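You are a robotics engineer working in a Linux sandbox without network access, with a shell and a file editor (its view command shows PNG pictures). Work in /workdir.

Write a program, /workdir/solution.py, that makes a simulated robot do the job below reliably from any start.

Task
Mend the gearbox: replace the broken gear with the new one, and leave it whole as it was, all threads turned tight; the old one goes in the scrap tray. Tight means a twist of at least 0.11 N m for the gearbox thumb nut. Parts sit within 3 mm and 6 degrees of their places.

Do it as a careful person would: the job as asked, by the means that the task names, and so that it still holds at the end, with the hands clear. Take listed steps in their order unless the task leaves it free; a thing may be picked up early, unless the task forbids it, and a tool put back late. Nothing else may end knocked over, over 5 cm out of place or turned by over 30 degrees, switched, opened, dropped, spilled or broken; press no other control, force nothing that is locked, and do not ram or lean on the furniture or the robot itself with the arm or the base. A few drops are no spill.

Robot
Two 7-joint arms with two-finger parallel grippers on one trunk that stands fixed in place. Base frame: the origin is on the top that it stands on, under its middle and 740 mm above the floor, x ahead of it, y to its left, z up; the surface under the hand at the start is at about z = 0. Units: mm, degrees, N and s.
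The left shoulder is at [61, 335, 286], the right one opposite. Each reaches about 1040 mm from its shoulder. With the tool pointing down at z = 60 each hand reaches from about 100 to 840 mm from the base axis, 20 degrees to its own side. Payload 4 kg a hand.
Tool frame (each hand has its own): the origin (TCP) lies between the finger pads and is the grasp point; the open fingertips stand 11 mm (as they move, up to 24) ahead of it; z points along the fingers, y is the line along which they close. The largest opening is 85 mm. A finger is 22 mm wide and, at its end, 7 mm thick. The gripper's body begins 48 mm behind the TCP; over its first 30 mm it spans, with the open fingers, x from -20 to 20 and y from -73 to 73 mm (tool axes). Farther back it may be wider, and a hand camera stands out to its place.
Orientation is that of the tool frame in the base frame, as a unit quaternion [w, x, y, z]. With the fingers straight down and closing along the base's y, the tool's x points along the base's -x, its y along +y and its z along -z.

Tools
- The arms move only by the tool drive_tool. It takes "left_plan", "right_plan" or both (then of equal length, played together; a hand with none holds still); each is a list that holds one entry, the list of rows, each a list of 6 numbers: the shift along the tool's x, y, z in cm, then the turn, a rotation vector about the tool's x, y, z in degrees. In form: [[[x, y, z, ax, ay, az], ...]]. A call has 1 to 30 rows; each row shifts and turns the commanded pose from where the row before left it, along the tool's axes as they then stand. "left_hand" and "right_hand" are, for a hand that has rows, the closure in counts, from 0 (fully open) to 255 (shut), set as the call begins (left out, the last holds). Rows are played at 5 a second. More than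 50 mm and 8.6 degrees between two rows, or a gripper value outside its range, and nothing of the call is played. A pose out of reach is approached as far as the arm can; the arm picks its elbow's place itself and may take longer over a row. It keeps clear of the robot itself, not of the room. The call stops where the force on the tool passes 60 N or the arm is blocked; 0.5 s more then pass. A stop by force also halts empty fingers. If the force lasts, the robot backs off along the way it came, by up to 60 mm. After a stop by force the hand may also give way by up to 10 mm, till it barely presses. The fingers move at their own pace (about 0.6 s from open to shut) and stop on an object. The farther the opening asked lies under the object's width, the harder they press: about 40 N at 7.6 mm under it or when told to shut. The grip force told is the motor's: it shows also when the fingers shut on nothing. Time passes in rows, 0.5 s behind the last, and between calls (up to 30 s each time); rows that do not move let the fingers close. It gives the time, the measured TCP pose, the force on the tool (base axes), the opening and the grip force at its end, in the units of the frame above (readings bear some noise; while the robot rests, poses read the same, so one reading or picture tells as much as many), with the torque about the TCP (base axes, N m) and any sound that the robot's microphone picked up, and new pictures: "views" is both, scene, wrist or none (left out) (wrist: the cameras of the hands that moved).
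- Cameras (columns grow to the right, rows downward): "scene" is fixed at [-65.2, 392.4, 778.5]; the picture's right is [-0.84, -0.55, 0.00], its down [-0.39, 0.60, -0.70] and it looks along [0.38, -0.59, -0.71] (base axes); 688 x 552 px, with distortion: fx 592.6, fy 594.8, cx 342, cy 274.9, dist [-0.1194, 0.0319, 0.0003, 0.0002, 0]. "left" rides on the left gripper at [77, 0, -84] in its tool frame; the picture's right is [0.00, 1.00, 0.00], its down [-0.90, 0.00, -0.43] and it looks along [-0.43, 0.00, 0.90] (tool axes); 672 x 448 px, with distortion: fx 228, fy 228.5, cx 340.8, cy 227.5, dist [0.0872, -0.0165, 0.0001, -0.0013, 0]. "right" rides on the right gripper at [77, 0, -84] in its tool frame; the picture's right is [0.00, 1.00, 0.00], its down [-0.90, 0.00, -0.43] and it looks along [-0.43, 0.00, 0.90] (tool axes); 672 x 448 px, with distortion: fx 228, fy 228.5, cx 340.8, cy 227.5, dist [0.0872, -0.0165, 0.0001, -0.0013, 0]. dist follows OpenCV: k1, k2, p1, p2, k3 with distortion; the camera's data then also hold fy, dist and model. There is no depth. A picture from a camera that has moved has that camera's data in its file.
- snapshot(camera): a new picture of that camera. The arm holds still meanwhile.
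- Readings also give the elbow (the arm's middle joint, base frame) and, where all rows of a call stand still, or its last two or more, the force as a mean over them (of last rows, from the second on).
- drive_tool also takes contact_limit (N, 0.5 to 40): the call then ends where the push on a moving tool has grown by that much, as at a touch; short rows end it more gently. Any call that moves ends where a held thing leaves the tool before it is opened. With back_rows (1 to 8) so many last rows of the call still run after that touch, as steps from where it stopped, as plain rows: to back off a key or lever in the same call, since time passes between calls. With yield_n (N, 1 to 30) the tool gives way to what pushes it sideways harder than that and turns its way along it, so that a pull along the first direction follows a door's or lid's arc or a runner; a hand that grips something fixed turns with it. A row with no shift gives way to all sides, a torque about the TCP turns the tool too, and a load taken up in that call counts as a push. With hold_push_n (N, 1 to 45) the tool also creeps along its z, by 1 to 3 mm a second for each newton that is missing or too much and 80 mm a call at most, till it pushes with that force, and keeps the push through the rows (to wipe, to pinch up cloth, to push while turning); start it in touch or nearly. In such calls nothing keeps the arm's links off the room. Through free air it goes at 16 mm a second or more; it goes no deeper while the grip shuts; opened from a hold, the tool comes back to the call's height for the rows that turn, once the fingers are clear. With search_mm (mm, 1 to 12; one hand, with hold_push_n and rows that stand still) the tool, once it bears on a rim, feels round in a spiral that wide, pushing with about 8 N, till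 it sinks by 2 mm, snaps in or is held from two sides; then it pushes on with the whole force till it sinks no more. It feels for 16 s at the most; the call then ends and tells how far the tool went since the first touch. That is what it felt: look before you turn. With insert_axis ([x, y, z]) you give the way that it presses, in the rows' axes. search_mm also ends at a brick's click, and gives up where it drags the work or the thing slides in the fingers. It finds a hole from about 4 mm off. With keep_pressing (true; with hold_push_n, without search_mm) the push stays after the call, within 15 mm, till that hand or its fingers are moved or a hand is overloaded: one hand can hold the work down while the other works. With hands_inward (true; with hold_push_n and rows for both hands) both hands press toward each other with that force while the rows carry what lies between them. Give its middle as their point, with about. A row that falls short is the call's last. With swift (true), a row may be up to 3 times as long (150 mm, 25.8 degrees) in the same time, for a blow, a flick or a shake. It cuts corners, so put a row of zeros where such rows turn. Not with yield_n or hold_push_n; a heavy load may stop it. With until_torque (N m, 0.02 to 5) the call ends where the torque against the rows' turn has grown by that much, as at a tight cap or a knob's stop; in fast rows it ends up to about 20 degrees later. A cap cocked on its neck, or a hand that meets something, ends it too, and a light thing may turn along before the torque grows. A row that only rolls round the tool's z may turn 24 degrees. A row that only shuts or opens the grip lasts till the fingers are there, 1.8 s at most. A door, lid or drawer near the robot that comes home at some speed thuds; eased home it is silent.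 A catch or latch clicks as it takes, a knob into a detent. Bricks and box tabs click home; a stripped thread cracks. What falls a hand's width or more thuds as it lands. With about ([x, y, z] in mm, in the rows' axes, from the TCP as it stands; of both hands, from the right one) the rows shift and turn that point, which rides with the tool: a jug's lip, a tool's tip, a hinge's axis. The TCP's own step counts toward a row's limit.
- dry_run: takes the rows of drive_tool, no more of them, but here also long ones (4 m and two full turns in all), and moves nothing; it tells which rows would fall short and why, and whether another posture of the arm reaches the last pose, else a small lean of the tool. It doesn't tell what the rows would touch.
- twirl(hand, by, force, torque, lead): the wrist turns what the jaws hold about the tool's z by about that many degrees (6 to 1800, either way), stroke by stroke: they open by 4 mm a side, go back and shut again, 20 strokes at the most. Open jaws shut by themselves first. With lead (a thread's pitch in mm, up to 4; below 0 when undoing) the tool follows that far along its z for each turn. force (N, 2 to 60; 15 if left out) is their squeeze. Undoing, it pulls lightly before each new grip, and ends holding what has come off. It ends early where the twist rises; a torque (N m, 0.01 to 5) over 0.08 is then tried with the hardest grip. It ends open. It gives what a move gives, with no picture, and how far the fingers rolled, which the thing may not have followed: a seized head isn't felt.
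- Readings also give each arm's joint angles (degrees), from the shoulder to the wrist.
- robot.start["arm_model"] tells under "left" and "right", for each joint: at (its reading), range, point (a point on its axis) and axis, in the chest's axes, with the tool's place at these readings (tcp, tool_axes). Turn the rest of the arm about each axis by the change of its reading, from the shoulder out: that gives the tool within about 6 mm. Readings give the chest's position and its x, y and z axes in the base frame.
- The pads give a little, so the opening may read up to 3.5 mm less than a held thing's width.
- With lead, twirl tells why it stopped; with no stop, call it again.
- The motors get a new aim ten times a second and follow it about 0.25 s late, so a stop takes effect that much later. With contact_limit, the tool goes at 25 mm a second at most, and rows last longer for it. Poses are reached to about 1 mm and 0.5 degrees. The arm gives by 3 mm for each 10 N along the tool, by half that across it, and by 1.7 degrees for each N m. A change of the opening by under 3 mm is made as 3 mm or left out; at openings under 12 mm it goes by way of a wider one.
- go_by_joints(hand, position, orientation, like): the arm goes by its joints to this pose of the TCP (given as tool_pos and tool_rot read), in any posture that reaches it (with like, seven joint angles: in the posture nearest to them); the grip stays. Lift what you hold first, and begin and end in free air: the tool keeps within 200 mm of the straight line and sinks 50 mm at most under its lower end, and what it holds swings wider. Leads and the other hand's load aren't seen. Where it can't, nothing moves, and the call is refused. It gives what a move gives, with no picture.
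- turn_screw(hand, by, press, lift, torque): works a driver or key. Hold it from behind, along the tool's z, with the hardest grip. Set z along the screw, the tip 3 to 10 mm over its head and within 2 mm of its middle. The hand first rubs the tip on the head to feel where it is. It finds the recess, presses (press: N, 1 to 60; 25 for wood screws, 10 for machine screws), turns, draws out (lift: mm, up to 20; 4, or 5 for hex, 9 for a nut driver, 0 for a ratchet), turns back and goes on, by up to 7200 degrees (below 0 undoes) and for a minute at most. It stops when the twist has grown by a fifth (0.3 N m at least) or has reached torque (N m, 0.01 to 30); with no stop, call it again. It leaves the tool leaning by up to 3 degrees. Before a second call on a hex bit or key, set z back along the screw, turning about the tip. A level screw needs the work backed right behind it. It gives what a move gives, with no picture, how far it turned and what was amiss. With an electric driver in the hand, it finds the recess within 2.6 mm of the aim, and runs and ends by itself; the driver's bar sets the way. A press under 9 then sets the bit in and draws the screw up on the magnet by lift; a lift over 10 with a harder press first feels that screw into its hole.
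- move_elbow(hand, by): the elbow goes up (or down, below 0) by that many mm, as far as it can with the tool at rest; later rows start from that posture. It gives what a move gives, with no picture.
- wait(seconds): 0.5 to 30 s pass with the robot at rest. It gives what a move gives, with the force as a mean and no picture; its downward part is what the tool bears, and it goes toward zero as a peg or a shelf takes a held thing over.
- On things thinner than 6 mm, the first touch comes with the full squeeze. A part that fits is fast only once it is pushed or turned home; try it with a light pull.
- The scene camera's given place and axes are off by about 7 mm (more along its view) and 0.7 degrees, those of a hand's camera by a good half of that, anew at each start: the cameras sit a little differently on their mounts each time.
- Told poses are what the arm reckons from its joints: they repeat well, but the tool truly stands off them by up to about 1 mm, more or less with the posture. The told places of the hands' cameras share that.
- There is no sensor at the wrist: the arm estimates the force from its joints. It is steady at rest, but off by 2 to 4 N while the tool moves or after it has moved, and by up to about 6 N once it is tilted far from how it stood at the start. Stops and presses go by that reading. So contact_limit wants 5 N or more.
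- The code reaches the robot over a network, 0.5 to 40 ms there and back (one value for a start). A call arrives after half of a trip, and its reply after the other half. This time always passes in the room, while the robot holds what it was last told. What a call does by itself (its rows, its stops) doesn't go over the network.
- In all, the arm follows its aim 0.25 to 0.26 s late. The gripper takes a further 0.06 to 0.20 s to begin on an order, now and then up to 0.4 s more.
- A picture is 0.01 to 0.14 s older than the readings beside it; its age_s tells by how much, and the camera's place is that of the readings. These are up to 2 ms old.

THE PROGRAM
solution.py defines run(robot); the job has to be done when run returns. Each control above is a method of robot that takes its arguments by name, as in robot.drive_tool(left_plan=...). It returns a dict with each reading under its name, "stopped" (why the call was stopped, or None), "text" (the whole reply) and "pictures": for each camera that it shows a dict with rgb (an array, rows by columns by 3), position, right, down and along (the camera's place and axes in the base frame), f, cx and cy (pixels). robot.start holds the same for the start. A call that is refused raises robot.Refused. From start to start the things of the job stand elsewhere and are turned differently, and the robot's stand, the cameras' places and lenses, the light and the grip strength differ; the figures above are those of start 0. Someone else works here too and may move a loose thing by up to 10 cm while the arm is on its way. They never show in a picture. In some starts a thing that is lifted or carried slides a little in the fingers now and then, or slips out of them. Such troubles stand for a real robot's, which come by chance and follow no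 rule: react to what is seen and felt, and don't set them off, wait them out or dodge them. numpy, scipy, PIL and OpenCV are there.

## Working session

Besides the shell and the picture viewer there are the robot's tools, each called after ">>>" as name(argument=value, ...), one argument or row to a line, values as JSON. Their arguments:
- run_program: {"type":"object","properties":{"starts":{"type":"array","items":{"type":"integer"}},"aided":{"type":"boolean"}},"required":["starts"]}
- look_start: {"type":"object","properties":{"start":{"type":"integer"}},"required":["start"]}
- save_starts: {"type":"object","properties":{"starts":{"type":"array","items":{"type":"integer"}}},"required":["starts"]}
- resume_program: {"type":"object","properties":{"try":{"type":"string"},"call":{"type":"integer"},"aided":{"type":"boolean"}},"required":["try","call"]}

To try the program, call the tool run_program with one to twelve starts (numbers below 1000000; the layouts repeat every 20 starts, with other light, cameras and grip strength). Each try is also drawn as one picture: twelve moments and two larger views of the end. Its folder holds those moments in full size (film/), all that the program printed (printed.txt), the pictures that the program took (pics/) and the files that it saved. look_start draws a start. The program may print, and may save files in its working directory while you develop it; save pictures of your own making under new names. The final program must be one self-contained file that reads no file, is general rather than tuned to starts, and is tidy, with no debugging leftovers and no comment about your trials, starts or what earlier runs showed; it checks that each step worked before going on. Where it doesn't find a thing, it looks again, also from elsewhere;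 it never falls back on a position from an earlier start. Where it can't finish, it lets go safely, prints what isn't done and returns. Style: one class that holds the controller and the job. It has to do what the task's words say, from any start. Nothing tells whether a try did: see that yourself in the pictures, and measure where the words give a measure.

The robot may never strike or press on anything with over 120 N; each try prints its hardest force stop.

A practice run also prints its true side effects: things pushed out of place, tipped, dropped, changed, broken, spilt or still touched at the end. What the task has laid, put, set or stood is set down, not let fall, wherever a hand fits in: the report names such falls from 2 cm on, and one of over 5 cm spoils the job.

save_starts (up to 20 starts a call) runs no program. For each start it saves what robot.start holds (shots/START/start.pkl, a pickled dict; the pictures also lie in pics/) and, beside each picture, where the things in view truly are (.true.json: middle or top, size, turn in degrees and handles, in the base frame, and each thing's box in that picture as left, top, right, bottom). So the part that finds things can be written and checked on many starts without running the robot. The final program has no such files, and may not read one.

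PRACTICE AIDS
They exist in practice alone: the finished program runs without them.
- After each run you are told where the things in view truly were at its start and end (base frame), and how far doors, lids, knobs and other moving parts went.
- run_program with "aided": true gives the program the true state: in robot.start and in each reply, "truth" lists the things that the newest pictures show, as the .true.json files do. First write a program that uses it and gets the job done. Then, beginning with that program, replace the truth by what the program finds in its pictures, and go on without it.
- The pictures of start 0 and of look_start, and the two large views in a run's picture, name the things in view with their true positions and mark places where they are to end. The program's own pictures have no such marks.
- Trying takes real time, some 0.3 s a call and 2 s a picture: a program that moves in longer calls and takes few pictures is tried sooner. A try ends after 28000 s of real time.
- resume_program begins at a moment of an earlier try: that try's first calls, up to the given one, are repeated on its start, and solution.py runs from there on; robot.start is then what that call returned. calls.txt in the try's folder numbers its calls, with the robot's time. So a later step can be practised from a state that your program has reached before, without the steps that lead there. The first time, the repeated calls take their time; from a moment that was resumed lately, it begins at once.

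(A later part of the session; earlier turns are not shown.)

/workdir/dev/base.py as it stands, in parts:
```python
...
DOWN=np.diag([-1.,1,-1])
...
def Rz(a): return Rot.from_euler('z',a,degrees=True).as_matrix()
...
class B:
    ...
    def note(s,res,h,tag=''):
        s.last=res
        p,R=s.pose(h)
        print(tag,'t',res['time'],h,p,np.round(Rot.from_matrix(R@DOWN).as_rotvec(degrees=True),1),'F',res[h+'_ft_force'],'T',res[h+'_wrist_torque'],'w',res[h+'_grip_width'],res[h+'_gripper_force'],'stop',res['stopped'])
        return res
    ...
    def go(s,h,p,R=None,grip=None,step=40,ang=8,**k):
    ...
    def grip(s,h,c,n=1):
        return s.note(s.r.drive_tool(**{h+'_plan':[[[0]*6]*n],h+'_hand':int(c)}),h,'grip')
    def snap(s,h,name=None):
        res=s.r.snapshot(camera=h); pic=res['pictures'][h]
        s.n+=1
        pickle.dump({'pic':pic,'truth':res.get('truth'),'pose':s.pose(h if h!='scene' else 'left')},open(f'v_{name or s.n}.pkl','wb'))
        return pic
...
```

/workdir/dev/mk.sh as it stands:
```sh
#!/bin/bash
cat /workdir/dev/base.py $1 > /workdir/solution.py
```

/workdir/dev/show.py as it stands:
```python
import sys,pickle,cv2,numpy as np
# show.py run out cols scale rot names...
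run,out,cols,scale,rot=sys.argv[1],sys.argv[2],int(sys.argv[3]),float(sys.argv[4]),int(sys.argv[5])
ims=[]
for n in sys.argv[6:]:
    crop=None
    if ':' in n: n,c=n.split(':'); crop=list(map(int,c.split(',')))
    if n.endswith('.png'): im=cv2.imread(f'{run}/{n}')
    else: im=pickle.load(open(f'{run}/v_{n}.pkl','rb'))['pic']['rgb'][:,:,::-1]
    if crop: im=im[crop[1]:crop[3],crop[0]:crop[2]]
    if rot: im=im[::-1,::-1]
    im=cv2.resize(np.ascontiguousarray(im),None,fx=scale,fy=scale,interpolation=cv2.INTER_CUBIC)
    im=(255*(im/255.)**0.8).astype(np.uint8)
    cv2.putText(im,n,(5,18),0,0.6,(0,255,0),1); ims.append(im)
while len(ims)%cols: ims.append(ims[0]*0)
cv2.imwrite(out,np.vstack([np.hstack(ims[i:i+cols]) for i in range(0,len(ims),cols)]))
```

View /workdir/dev/a.png

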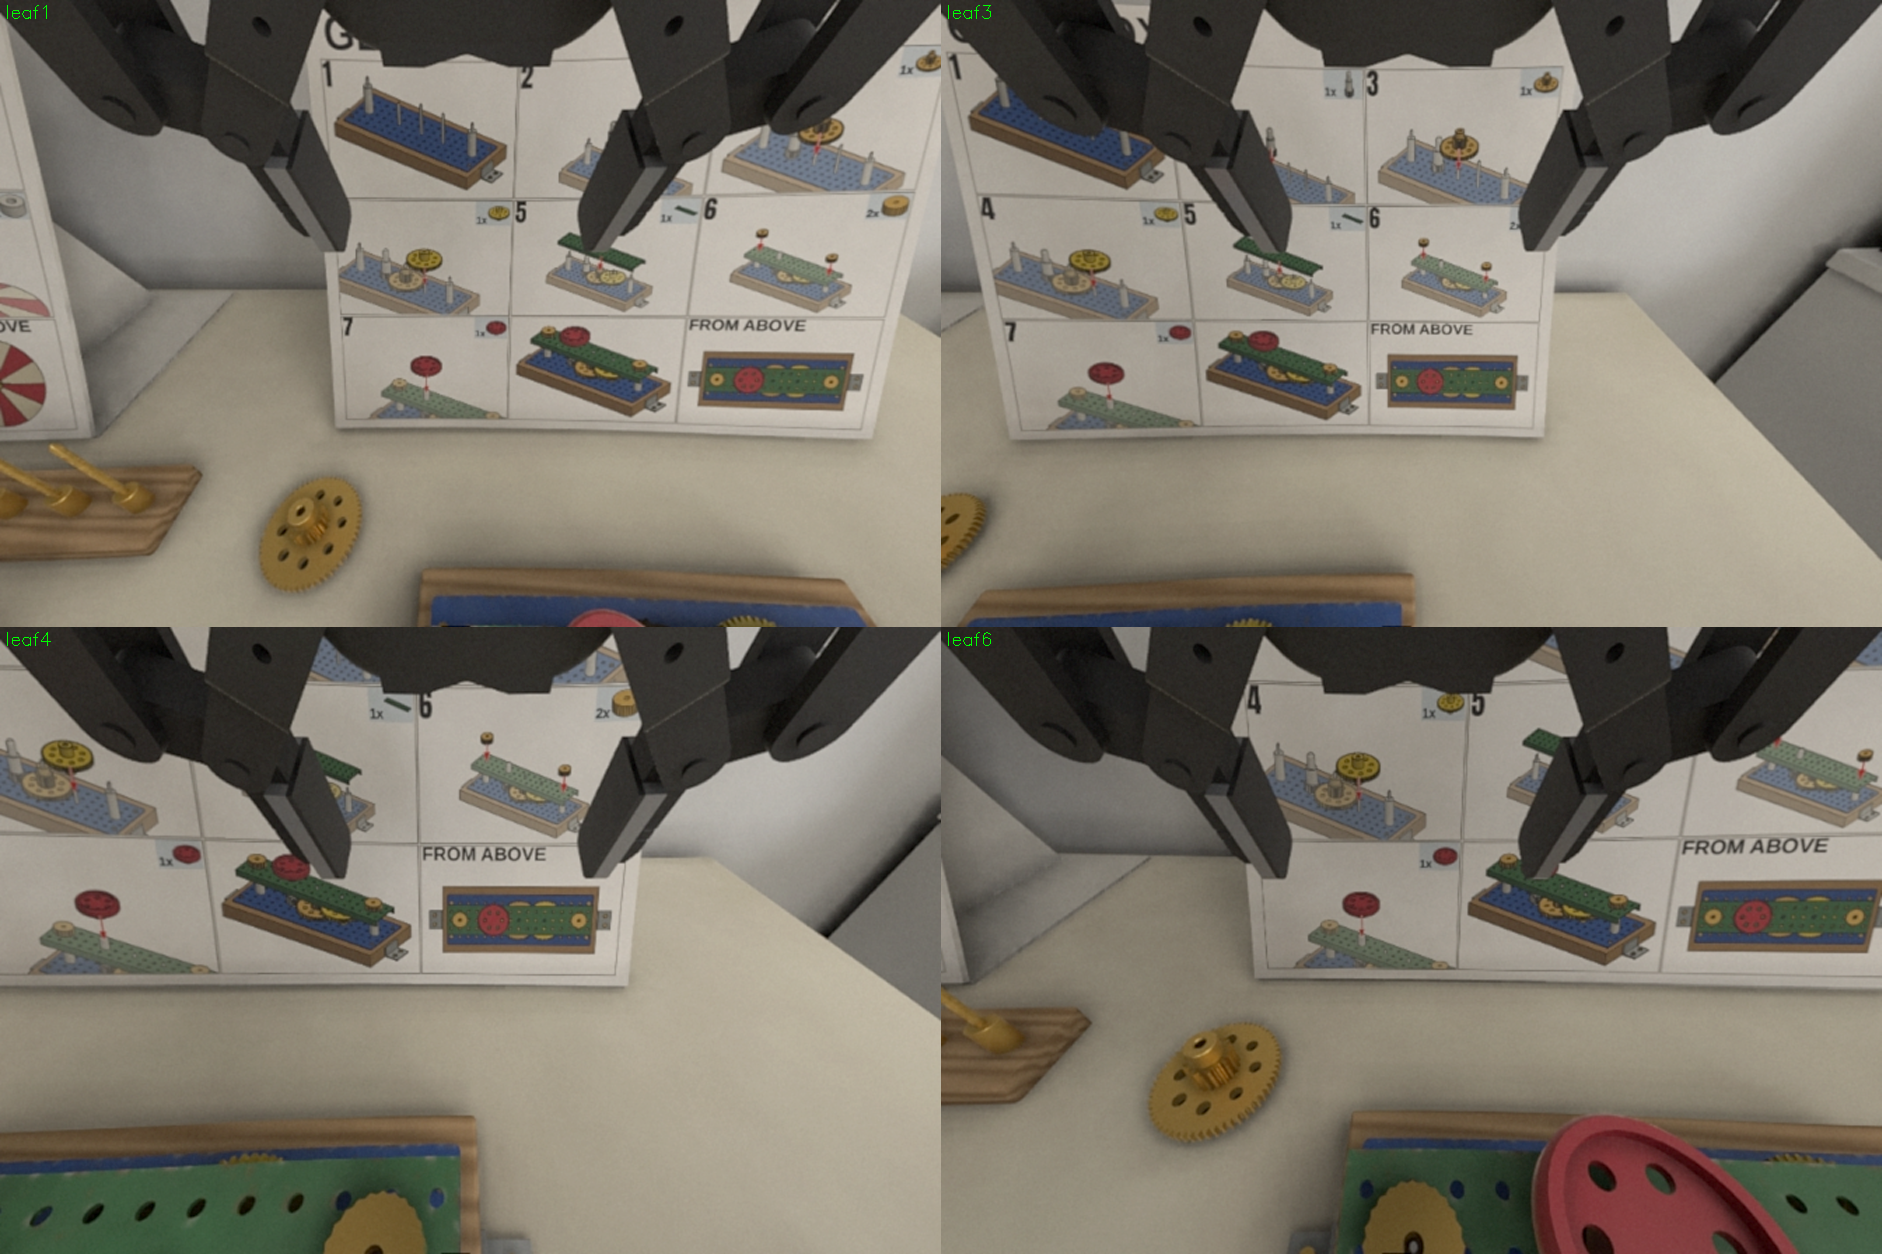

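View /workdir/dev/b.png

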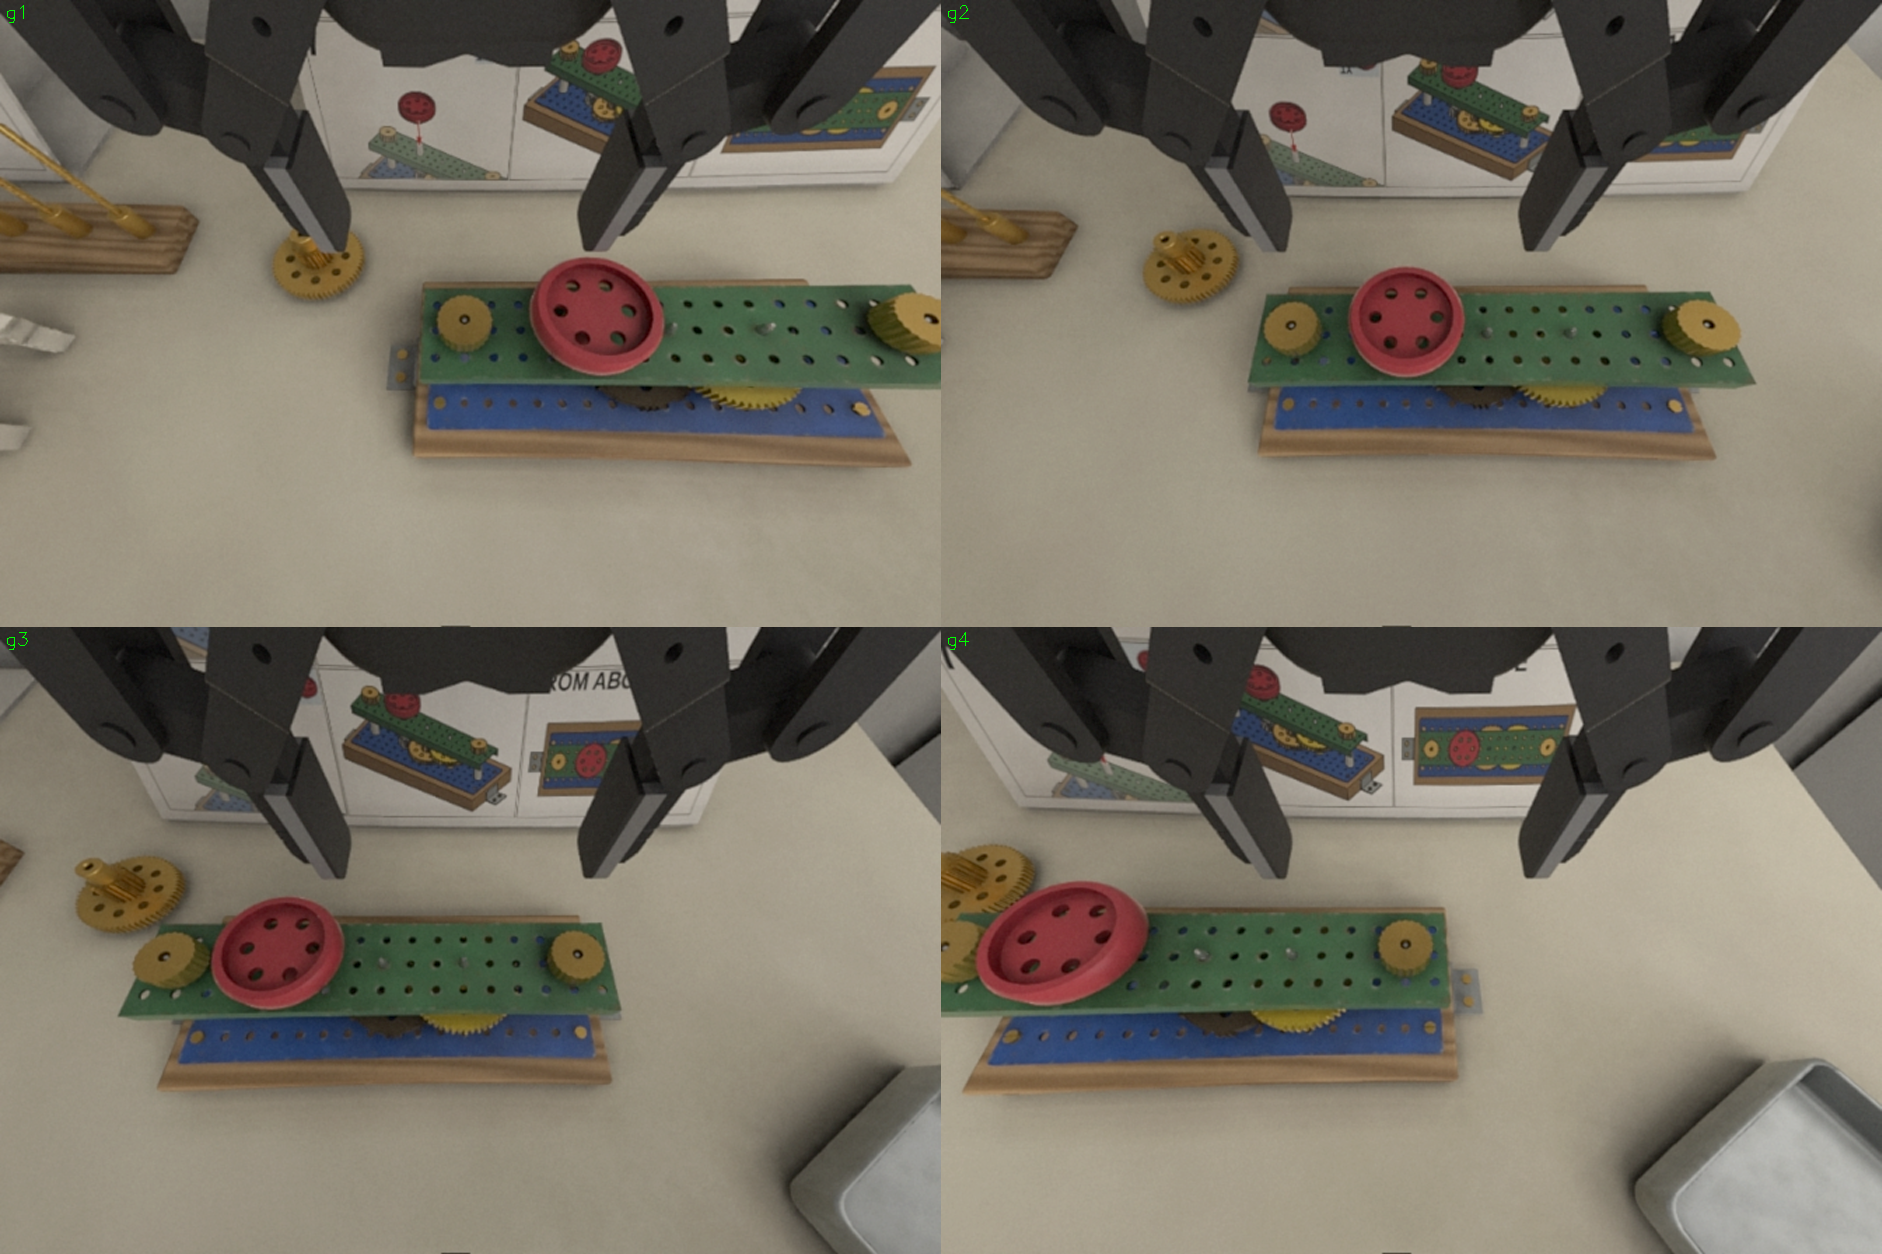

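View /workdir/dev/c.png

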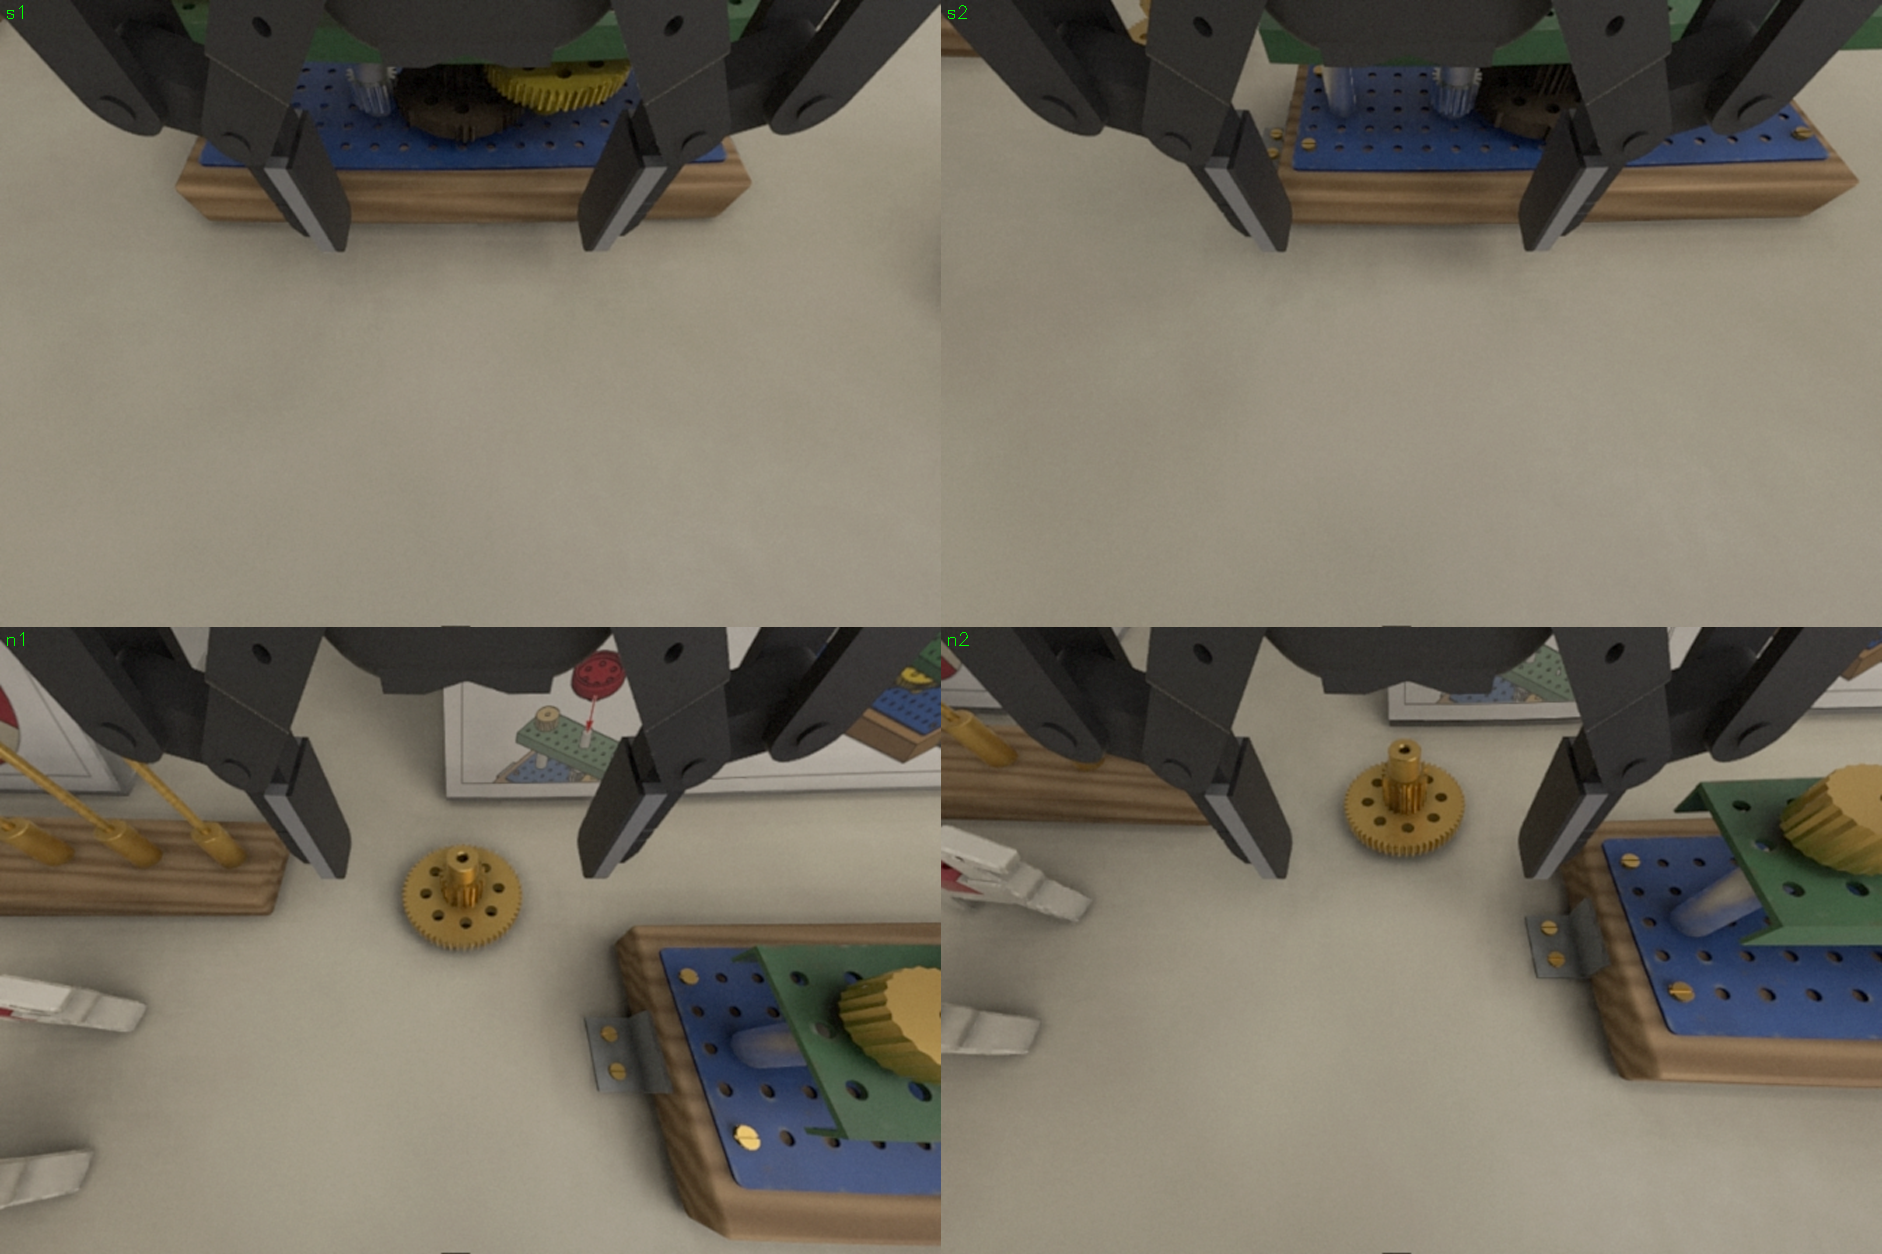

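```bash
cd /workdir; cat >> dev/base.py <<'E'
    def truth(s,*names):
        t=s.r.snapshot(camera='right').get('truth') or []
        for x in t:
            if any(n in x['name'] for n in names) and 'centre' in x: print('    TRUTH',x['name'],x['centre'],x['yaw'],x['tilt'])
    def fine(s,h,p,R=None,n=2,**k):
        for i in range(n): res=s.go(h,p,R,**k)
        return res
def cnt(w): return int(np.clip(round(255*(1-w/85.)),0,255))
def extra(res):
    for l in res['text'].split('\n'):
        if not any(l.startswith(k) for k in ['left_','right_','chest','time','left joints','right joints','truth']): print('    TEXT',l[:400])
E
cat > dev/e2.py <<'E'
def run(robot):
    b=B(robot); h='right'
    W=Rz(90)@DOWN
    b.go('left',[300,380,330],DOWN)
    b.go(h,[338,-100,250],W); print(b.last['right_joint angles'])
    b.go(h,[338,38,130],W)
    for i in range(3): b.grip(h,0)
    for i in range(3): b.go(h,[338,38,130],W)
    for i in range(6): b.note(robot.drive_tool(right_plan=[[[0.03,0,0,0,0,0]]]),h,'dx .3')
    for i in range(6): b.note(robot.drive_tool(right_plan=[[[0,0.03,0,0,0,0]]]),h,'dy .3')
    b.note(robot.wait(seconds=1),h,'wait')
    for c in (30,60,90,120,150,180,200,220,240,255,60): b.grip(h,c); b.snap(h,f'f{c}')
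    b.fine(h,[338,38,93],W); b.snap(h,'w0')
    extra(b.grip(h,255)); b.snap(h,'w1')
    b.note(robot.wait(seconds=1),h,'wait')
    for z in (95,97,99,101,103,105,108,112,120): extra(b.go(h,[338,38,z],W))
    b.truth('wheel','pinion'); b.snap(h,'w2')
E
dev/mk.sh dev/e2.py
```

```text
(no output)
```

>>> run_program(
  starts=[0],
  aided=true,
)

```text
start 0: the program ran to its end; ended at 45 s after 61 calls; force stops 0; side effects: gears wheel is still touched; picture: runs/003_start0/film.png
truly, at the start (base frame, mm): steel pinion middle [338.0, 38.0, 49.0], turned -90.0 degrees; new gear middle [412.0, 187.0, 18.0], turned -40.0 degrees; yellow gear middle [338.0, -38.0, 40.0], turned -90.0 degrees; green top plate middle [338.0, 0.0, 55.0], turned -90.0 degrees; gearbox thumb nut middle [338.0, 89.0, 66.0], turned -90.0 degrees; gearbox thumb nut middle [338.0, -89.0, 66.0], turned -90.0 degrees; red handwheel middle [338.0, 38.0, 74.0], turned -90.0 degrees; broken gear middle [338.0, 0.0, 40.0], turned -90.0 degrees; scrap tray top [233.0, -262.0, 4.0], turned -57.0 degrees; leaflet middle [575.0, -15.0, 133.0], turned -91.0 degrees; brass pole middle [428.0, 299.0, 47.0], turned -90.0 degrees; brass pole middle [428.0, 337.0, 47.0], turned -90.0 degrees; scrap tray middle [233.0, -262.0, 12.0], turned -57.0 degrees; white horse middle [358.0, 344.0, 22.0], turned -97.0 degrees; brass pole middle [428.0, 375.0, 47.0], turned -90.0 degrees; white horse middle [303.0, 340.0, 22.0], turned -87.0 degrees
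truly, at the end (base frame, mm): steel pinion middle [338.0, 38.0, 49.0], turned -83.0 degrees; new gear middle [412.0, 187.0, 18.0], turned -40.0 degrees; yellow gear middle [338.0, -38.0, 40.0], turned -90.0 degrees; green top plate middle [338.0, 0.0, 55.0], turned -90.0 degrees; gearbox thumb nut middle [338.0, 89.0, 66.0], turned -90.0 degrees; gearbox thumb nut middle [338.0, -89.0, 66.0], turned -90.0 degrees; red handwheel middle [338.0, 38.0, 99.0], turned -90.0 degrees; broken gear middle [338.0, 0.0, 40.0], turned -90.0 degrees; scrap tray top [233.0, -262.0, 4.0], turned -57.0 degrees; leaflet middle [575.0, -15.0, 133.0], turned -91.0 degrees; brass pole middle [428.0, 299.0, 47.0], turned -90.0 degrees; white horse middle [303.0, 340.0, 22.0], turned -87.0 degrees; white horse middle [245.0, 365.0, 22.0], turned -95.0 degrees; white horse middle [298.0, 440.0, 22.0], turned -81.0 degrees; white horse middle [358.0, 344.0, 22.0], turned -97.0 degrees; white horse middle [353.0, 444.0, 22.0], turned -86.0 degrees
-0.03] w 45.4 0.0 stop None
grip t 27.4 right [336.1  36.1 129.7] [ 0.1  0.1 90.4] F [-0.1, 0.1, -1.0] T [0.02, 0.1, -0.04] w 35.3 0.1 stop None
grip t 28.5 right [336.1  36.1 129.7] [ 0.1  0.1 90.4] F [-0.2, 0.0, -1.1] T [0.03, 0.09, -0.03] w 25.2 0.1 stop None
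grip t 29.4 right [336.1  36.1 129.7] [ 0.1  0.1 90.4] F [-0.2, 0.1, -0.9] T [0.01, 0.09, -0.03] w 18.4 0.0 stop None
grip t 30.4 right [336.1  36.1 129.7] [ 0.1  0.1 90.4] F [-0.3, 0.1, -1.0] T [0.0, 0.08, -0.03] w 11.2 0.0 stop None
grip t 31.3 right [336.1  36.1 129.6] [ 0.1  0.1 90.4] F [-0.1, 0.2, -1.0] T [0.01, 0.1, -0.03] w 4.3 0.0 stop None
grip t 32.2 right [336.1  36.1 129.6] [ 0.1  0.1 90.4] F [-0.2, 0.3, -1.1] T [-0.02, 0.09, -0.03] w 0.0 32.1 stop None
grip t 33.6 right [336.1  36.1 129.5] [ 0.1  0.1 90.4] F [-0.1, 0.2, -0.9] T [0.01, 0.1, -0.03] w 65.2 0.0 stop None
go t 34.3 right [338.6  38.1  92.9] [ 0.   0.1 89.9] F [-0.4, -1.0, -0.6] T [0.28, 0.05, 0.07] w 65.2 0.0 stop None
go t 35.0 right [338.   37.4  93.8] [ 0.   0.  89.9] F [-0.5, -0.2, -1.0] T [0.13, 0.06, 0.01] w 65.2 0.0 stop None
grip t 36.5 right [337.9  37.5  93.6] [ 0.1  0.1 89.9] F [-0.4, -0.4, -1.1] T [0.13, 0.08, -0.01] w 47.9 39.2 stop None
wait t 38.0 right [337.9  37.5  93.6] [ 0.1  0.1 89.9] F [-0.4, -0.6, -1.2] T [0.15, 0.08, -0.01] w 47.9 39.9 stop None
go t 38.7 right [337.6  37.5  94.2] [-0.6 -0.4 89.8] F [-1.4, -0.6, -2.2] T [0.13, -0.06, -0.07] w 47.9 40.0 stop None
go t 39.4 right [338.   38.   94.5] [ 0.   0.1 89.9] F [-1.7, -1.4, -8.5] T [0.1, -0.17, -0.03] w 47.9 39.7 stop None
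go t 40.3 right [338.6  38.8 103.2] [ 0.1 -0.1 89.8] F [-1.0, 0.6, -0.8] T [-0.08, -0.1, -0.16] w 47.9 39.5 stop None
    TEXT heard: pop
go t 41.0 right [338.   37.7 100.1] [ 0.1 -0.1 90.4] F [-0.5, 0.8, -0.6] T [0.03, -0.01, -0.02] w 47.9 39.8 stop None
go t 41.7 right [338.   38.  103.1] [ 0.3  0.4 89.8] F [0.8, 0.5, -2.2] T [0.06, 0.25, 0.02] w 47.9 39.1 stop None
go t 42.4 right [337.6  38.  105. ] [-0.4 -0.1 89.9] F [0.6, 0.4, -2.6] T [-0.09, 0.12, -0.08] w 47.9 40.1 stop None
go t 43.1 right [337.8  37.9 108. ] [ 0.1 -0.1 90.4] F [0.1, 0.2, -1.9] T [0.05, 0.06, -0.04] w 47.9 39.7 stop None
go t 43.8 right [338.4  38.4 112.6] [ 0.1 -0.1 89.8] F [-0.7, 0.2, -0.8] T [-0.01, -0.01, -0.11] w 47.9 39.4 stop None
go t 44.5 right [337.9  38.5 119. ] [-0.3  0.5 89.8] F [0.3, 0.2, 0.0] T [0.05, 0.11, -0.05] w 47.9 39.7 stop None
    TRUTH steel pinion [338.0, 38.0, 49.0] -83.0 0
    TRUTH red handwheel [338.0, 38.0, 99.0] -90.0 4
```

```bash
cd /workdir; cat $(ls -d runs/* | tail -1)/printed.txt
```

```text
go t 3.7 left [299.6 380.  329.8] [-0.3  0.  -0.1] F [-0.4, -1.2, 1.5] T [0.28, 0.05, -0.04] w 85.3 0.2 stop None
go t 6.6 right [337.5 -99.9 250. ] [-0.1  0.1 90.2] F [0.5, -0.1, 0.0] T [0.13, 0.18, -0.04] w 85.3 0.0 stop None
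[-11.4, 53.7, -104.0, 104.0, 51.5, 92.7, 172.0]
go t 8.1 right [338.6  39.  130.1] [ 0.   0.3 89.8] F [-0.2, 0.2, -0.8] T [0.08, -0.04, -0.02] w 85.3 0.0 stop None
grip t 8.8 right [338.5  38.5 130.6] [ 0.1  0.1 89.9] F [-0.6, -0.3, -0.9] T [0.11, -0.07, -0.01] w 85.3 0.0 stop None
grip t 9.5 right [338.5  38.5 130.6] [ 0.1  0.1 89.9] F [-0.3, 0.0, -1.0] T [0.06, -0.03, -0.01] w 85.3 0.1 stop None
grip t 10.2 right [338.5  38.5 130.5] [ 0.1  0.1 89.9] F [-0.4, 0.0, -1.1] T [0.07, -0.05, 0.0] w 85.3 0.2 stop None
go t 10.9 right [337.9  38.  130. ] [ 0.1  0.1 89.9] F [0.1, 0.6, -0.2] T [-0.07, 0.07, -0.02] w 85.3 0.1 stop None
go t 11.7 right [338.   37.9 130.2] [ 0.  -0.5 89.8] F [0.3, 0.3, -0.4] T [0.08, 0.2, 0.03] w 85.3 0.0 stop None
go t 12.4 right [337.7  38.1 130.1] [ 0.1  0.1 90.5] F [0.9, 0.6, -0.5] T [-0.04, 0.28, 0.07] w 85.3 0.0 stop None
dx .3 t 13.1 right [338.5  37.  130.2] [ 0.1  0.1 90.4] F [0.8, 0.4, -0.2] T [-0.04, 0.28, 0.04] w 85.3 0.0 stop None
dx .3 t 13.8 right [338.4  37.1 130.3] [ 0.1  0.1 90.4] F [0.9, 0.3, -0.2] T [-0.04, 0.29, 0.04] w 85.3 0.0 stop None
dx .3 t 14.5 right [338.4  37.1 130.3] [ 0.1  0.1 90.4] F [0.9, 0.4, -0.3] T [-0.05, 0.29, 0.03] w 85.3 0.0 stop None
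dx .3 t 15.2 right [338.4  37.1 130.2] [ 0.1  0.1 90.4] F [0.8, 0.2, -0.3] T [-0.03, 0.28, 0.04] w 85.3 0.0 stop None
dx .3 t 15.9 right [338.3  35.8 130. ] [ 0.1  0.1 90.4] F [0.6, 0.5, -0.4] T [-0.05, 0.14, 0.03] w 85.3 0.0 stop None
dx .3 t 16.6 right [338.3  35.8 130. ] [ 0.1  0.1 90.4] F [0.7, 0.6, -0.4] T [-0.07, 0.14, 0.04] w 85.3 0.0 stop None
dy .3 t 17.3 right [338.2  35.8 129.9] [ 0.1  0.1 90.4] F [0.6, 0.4, -0.4] T [-0.04, 0.14, 0.04] w 85.3 0.1 stop None
dy .3 t 18.1 right [338.2  35.8 129.9] [ 0.1  0.1 90.4] F [0.6, 0.6, -0.2] T [-0.08, 0.14, 0.03] w 85.3 0.1 stop None
dy .3 t 18.9 right [337.4  36.  129.7] [ 0.   0.  90.4] F [0.3, 0.6, -0.4] T [0.02, 0.16, -0.08] w 85.3 0.0 stop None
dy .3 t 19.6 right [337.5  35.9 129.7] [ 0.1  0.1 90.4] F [0.2, 0.5, -0.5] T [0.03, 0.15, -0.07] w 85.3 0.0 stop None
dy .3 t 20.3 right [336.5  35.3 129.8] [ 0.1  0.1 90.4] F [0.2, 0.3, -0.9] T [0.04, 0.19, -0.01] w 85.3 0.0 stop None
dy .3 t 21.0 right [336.   36.2 129.8] [ 0.1  0.1 90.4] F [-0.1, 0.2, -0.9] T [0.0, 0.11, -0.03] w 85.3 0.0 stop None
wait t 22.6 right [336.1  36.1 129.8] [ 0.1  0.1 90.4] F [-0.3, 0.2, -0.9] T [0.0, 0.08, -0.03] w 85.3 0.0 stop None
grip t 23.7 right [336.1  36.1 129.8] [ 0.1  0.1 90.4] F [-0.1, 0.1, -0.9] T [0.01, 0.12, -0.04] w 75.2 0.0 stop None
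grip t 24.6 right [336.1  36.1 129.7] [ 0.1  0.1 90.4] F [-0.1, 0.1, -0.9] T [0.01, 0.1, -0.03] w 65.2 0.1 stop None
grip t 25.5 right [336.1  36.1 129.7] [ 0.1  0.1 90.4] F [-0.2, 0.0, -1.0] T [0.03, 0.09, -0.03] w 55.1 0.1 stop None
grip t 26.5 right [336.1  36.1 129.7] [ 0.1  0.1 90.4] F [-0.1, 0.2, -0.9] T [0.0, 0.1, -0.03] w 45.4 0.0 stop None
grip t 27.4 right [336.1  36.1 129.7] [ 0.1  0.1 90.4] F [-0.1, 0.1, -1.0] T [0.02, 0.1, -0.04] w 35.3 0.1 stop None
grip t 28.5 right [336.1  36.1 129.7] [ 0.1  0.1 90.4] F [-0.2, 0.0, -1.1] T [0.03, 0.09, -0.03] w 25.2 0.1 stop None
grip t 29.4 right [336.1  36.1 129.7] [ 0.1  0.1 90.4] F [-0.2, 0.1, -0.9] T [0.01, 0.09, -0.03] w 18.4 0.0 stop None
grip t 30.4 right [336.1  36.1 129.7] [ 0.1  0.1 90.4] F [-0.3, 0.1, -1.0] T [0.0, 0.08, -0.03] w 11.2 0.0 stop None
grip t 31.3 right [336.1  36.1 129.6] [ 0.1  0.1 90.4] F [-0.1, 0.2, -1.0] T [0.01, 0.1, -0.03] w 4.3 0.0 stop None
grip t 32.2 right [336.1  36.1 129.6] [ 0.1  0.1 90.4] F [-0.2, 0.3, -1.1] T [-0.02, 0.09, -0.03] w 0.0 32.1 stop None
grip t 33.6 right [336.1  36.1 129.5] [ 0.1  0.1 90.4] F [-0.1, 0.2, -0.9] T [0.01, 0.1, -0.03] w 65.2 0.0 stop None
go t 34.3 right [338.6  38.1  92.9] [ 0.   0.1 89.9] F [-0.4, -1.0, -0.6] T [0.28, 0.05, 0.07] w 65.2 0.0 stop None
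go t 35.0 right [338.   37.4  93.8] [ 0.   0.  89.9] F [-0.5, -0.2, -1.0] T [0.13, 0.06, 0.01] w 65.2 0.0 stop None
grip t 36.5 right [337.9  37.5  93.6] [ 0.1  0.1 89.9] F [-0.4, -0.4, -1.1] T [0.13, 0.08, -0.01] w 47.9 39.2 stop None
wait t 38.0 right [337.9  37.5  93.6] [ 0.1  0.1 89.9] F [-0.4, -0.6, -1.2] T [0.15, 0.08, -0.01] w 47.9 39.9 stop None
go t 38.7 right [337.6  37.5  94.2] [-0.6 -0.4 89.8] F [-1.4, -0.6, -2.2] T [0.13, -0.06, -0.07] w 47.9 40.0 stop None
go t 39.4 right [338.   38.   94.5] [ 0.   0.1 89.9] F [-1.7, -1.4, -8.5] T [0.1, -0.17, -0.03] w 47.9 39.7 stop None
go t 40.3 right [338.6  38.8 103.2] [ 0.1 -0.1 89.8] F [-1.0, 0.6, -0.8] T [-0.08, -0.1, -0.16] w 47.9 39.5 stop None
    TEXT heard: pop
go t 41.0 right [338.   37.7 100.1] [ 0.1 -0.1 90.4] F [-0.5, 0.8, -0.6] T [0.03, -0.01, -0.02] w 47.9 39.8 stop None
go t 41.7 right [338.   38.  103.1] [ 0.3  0.4 89.8] F [0.8, 0.5, -2.2] T [0.06, 0.25, 0.02] w 47.9 39.1 stop None
go t 42.4 right [337.6  38.  105. ] [-0.4 -0.1 89.9] F [0.6, 0.4, -2.6] T [-0.09, 0.12, -0.08] w 47.9 40.1 stop None
go t 43.1 right [337.8  37.9 108. ] [ 0.1 -0.1 90.4] F [0.1, 0.2, -1.9] T [0.05, 0.06, -0.04] w 47.9 39.7 stop None
go t 43.8 right [338.4  38.4 112.6] [ 0.1 -0.1 89.8] F [-0.7, 0.2, -0.8] T [-0.01, -0.01, -0.11] w 47.9 39.4 stop None
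go t 44.5 right [337.9  38.5 119. ] [-0.3  0.5 89.8] F [0.3, 0.2, 0.0] T [0.05, 0.11, -0.05] w 47.9 39.7 stop None
    TRUTH steel pinion [338.0, 38.0, 49.0] -83.0 0
    TRUTH red handwheel [338.0, 38.0, 99.0] -90.0 4
```

```bash
cd /workdir; python3 dev/show.py runs/003_start0 dev/a.png 2 1.2 1 f120 f255 w1 w2
```

```text
(no output)
```

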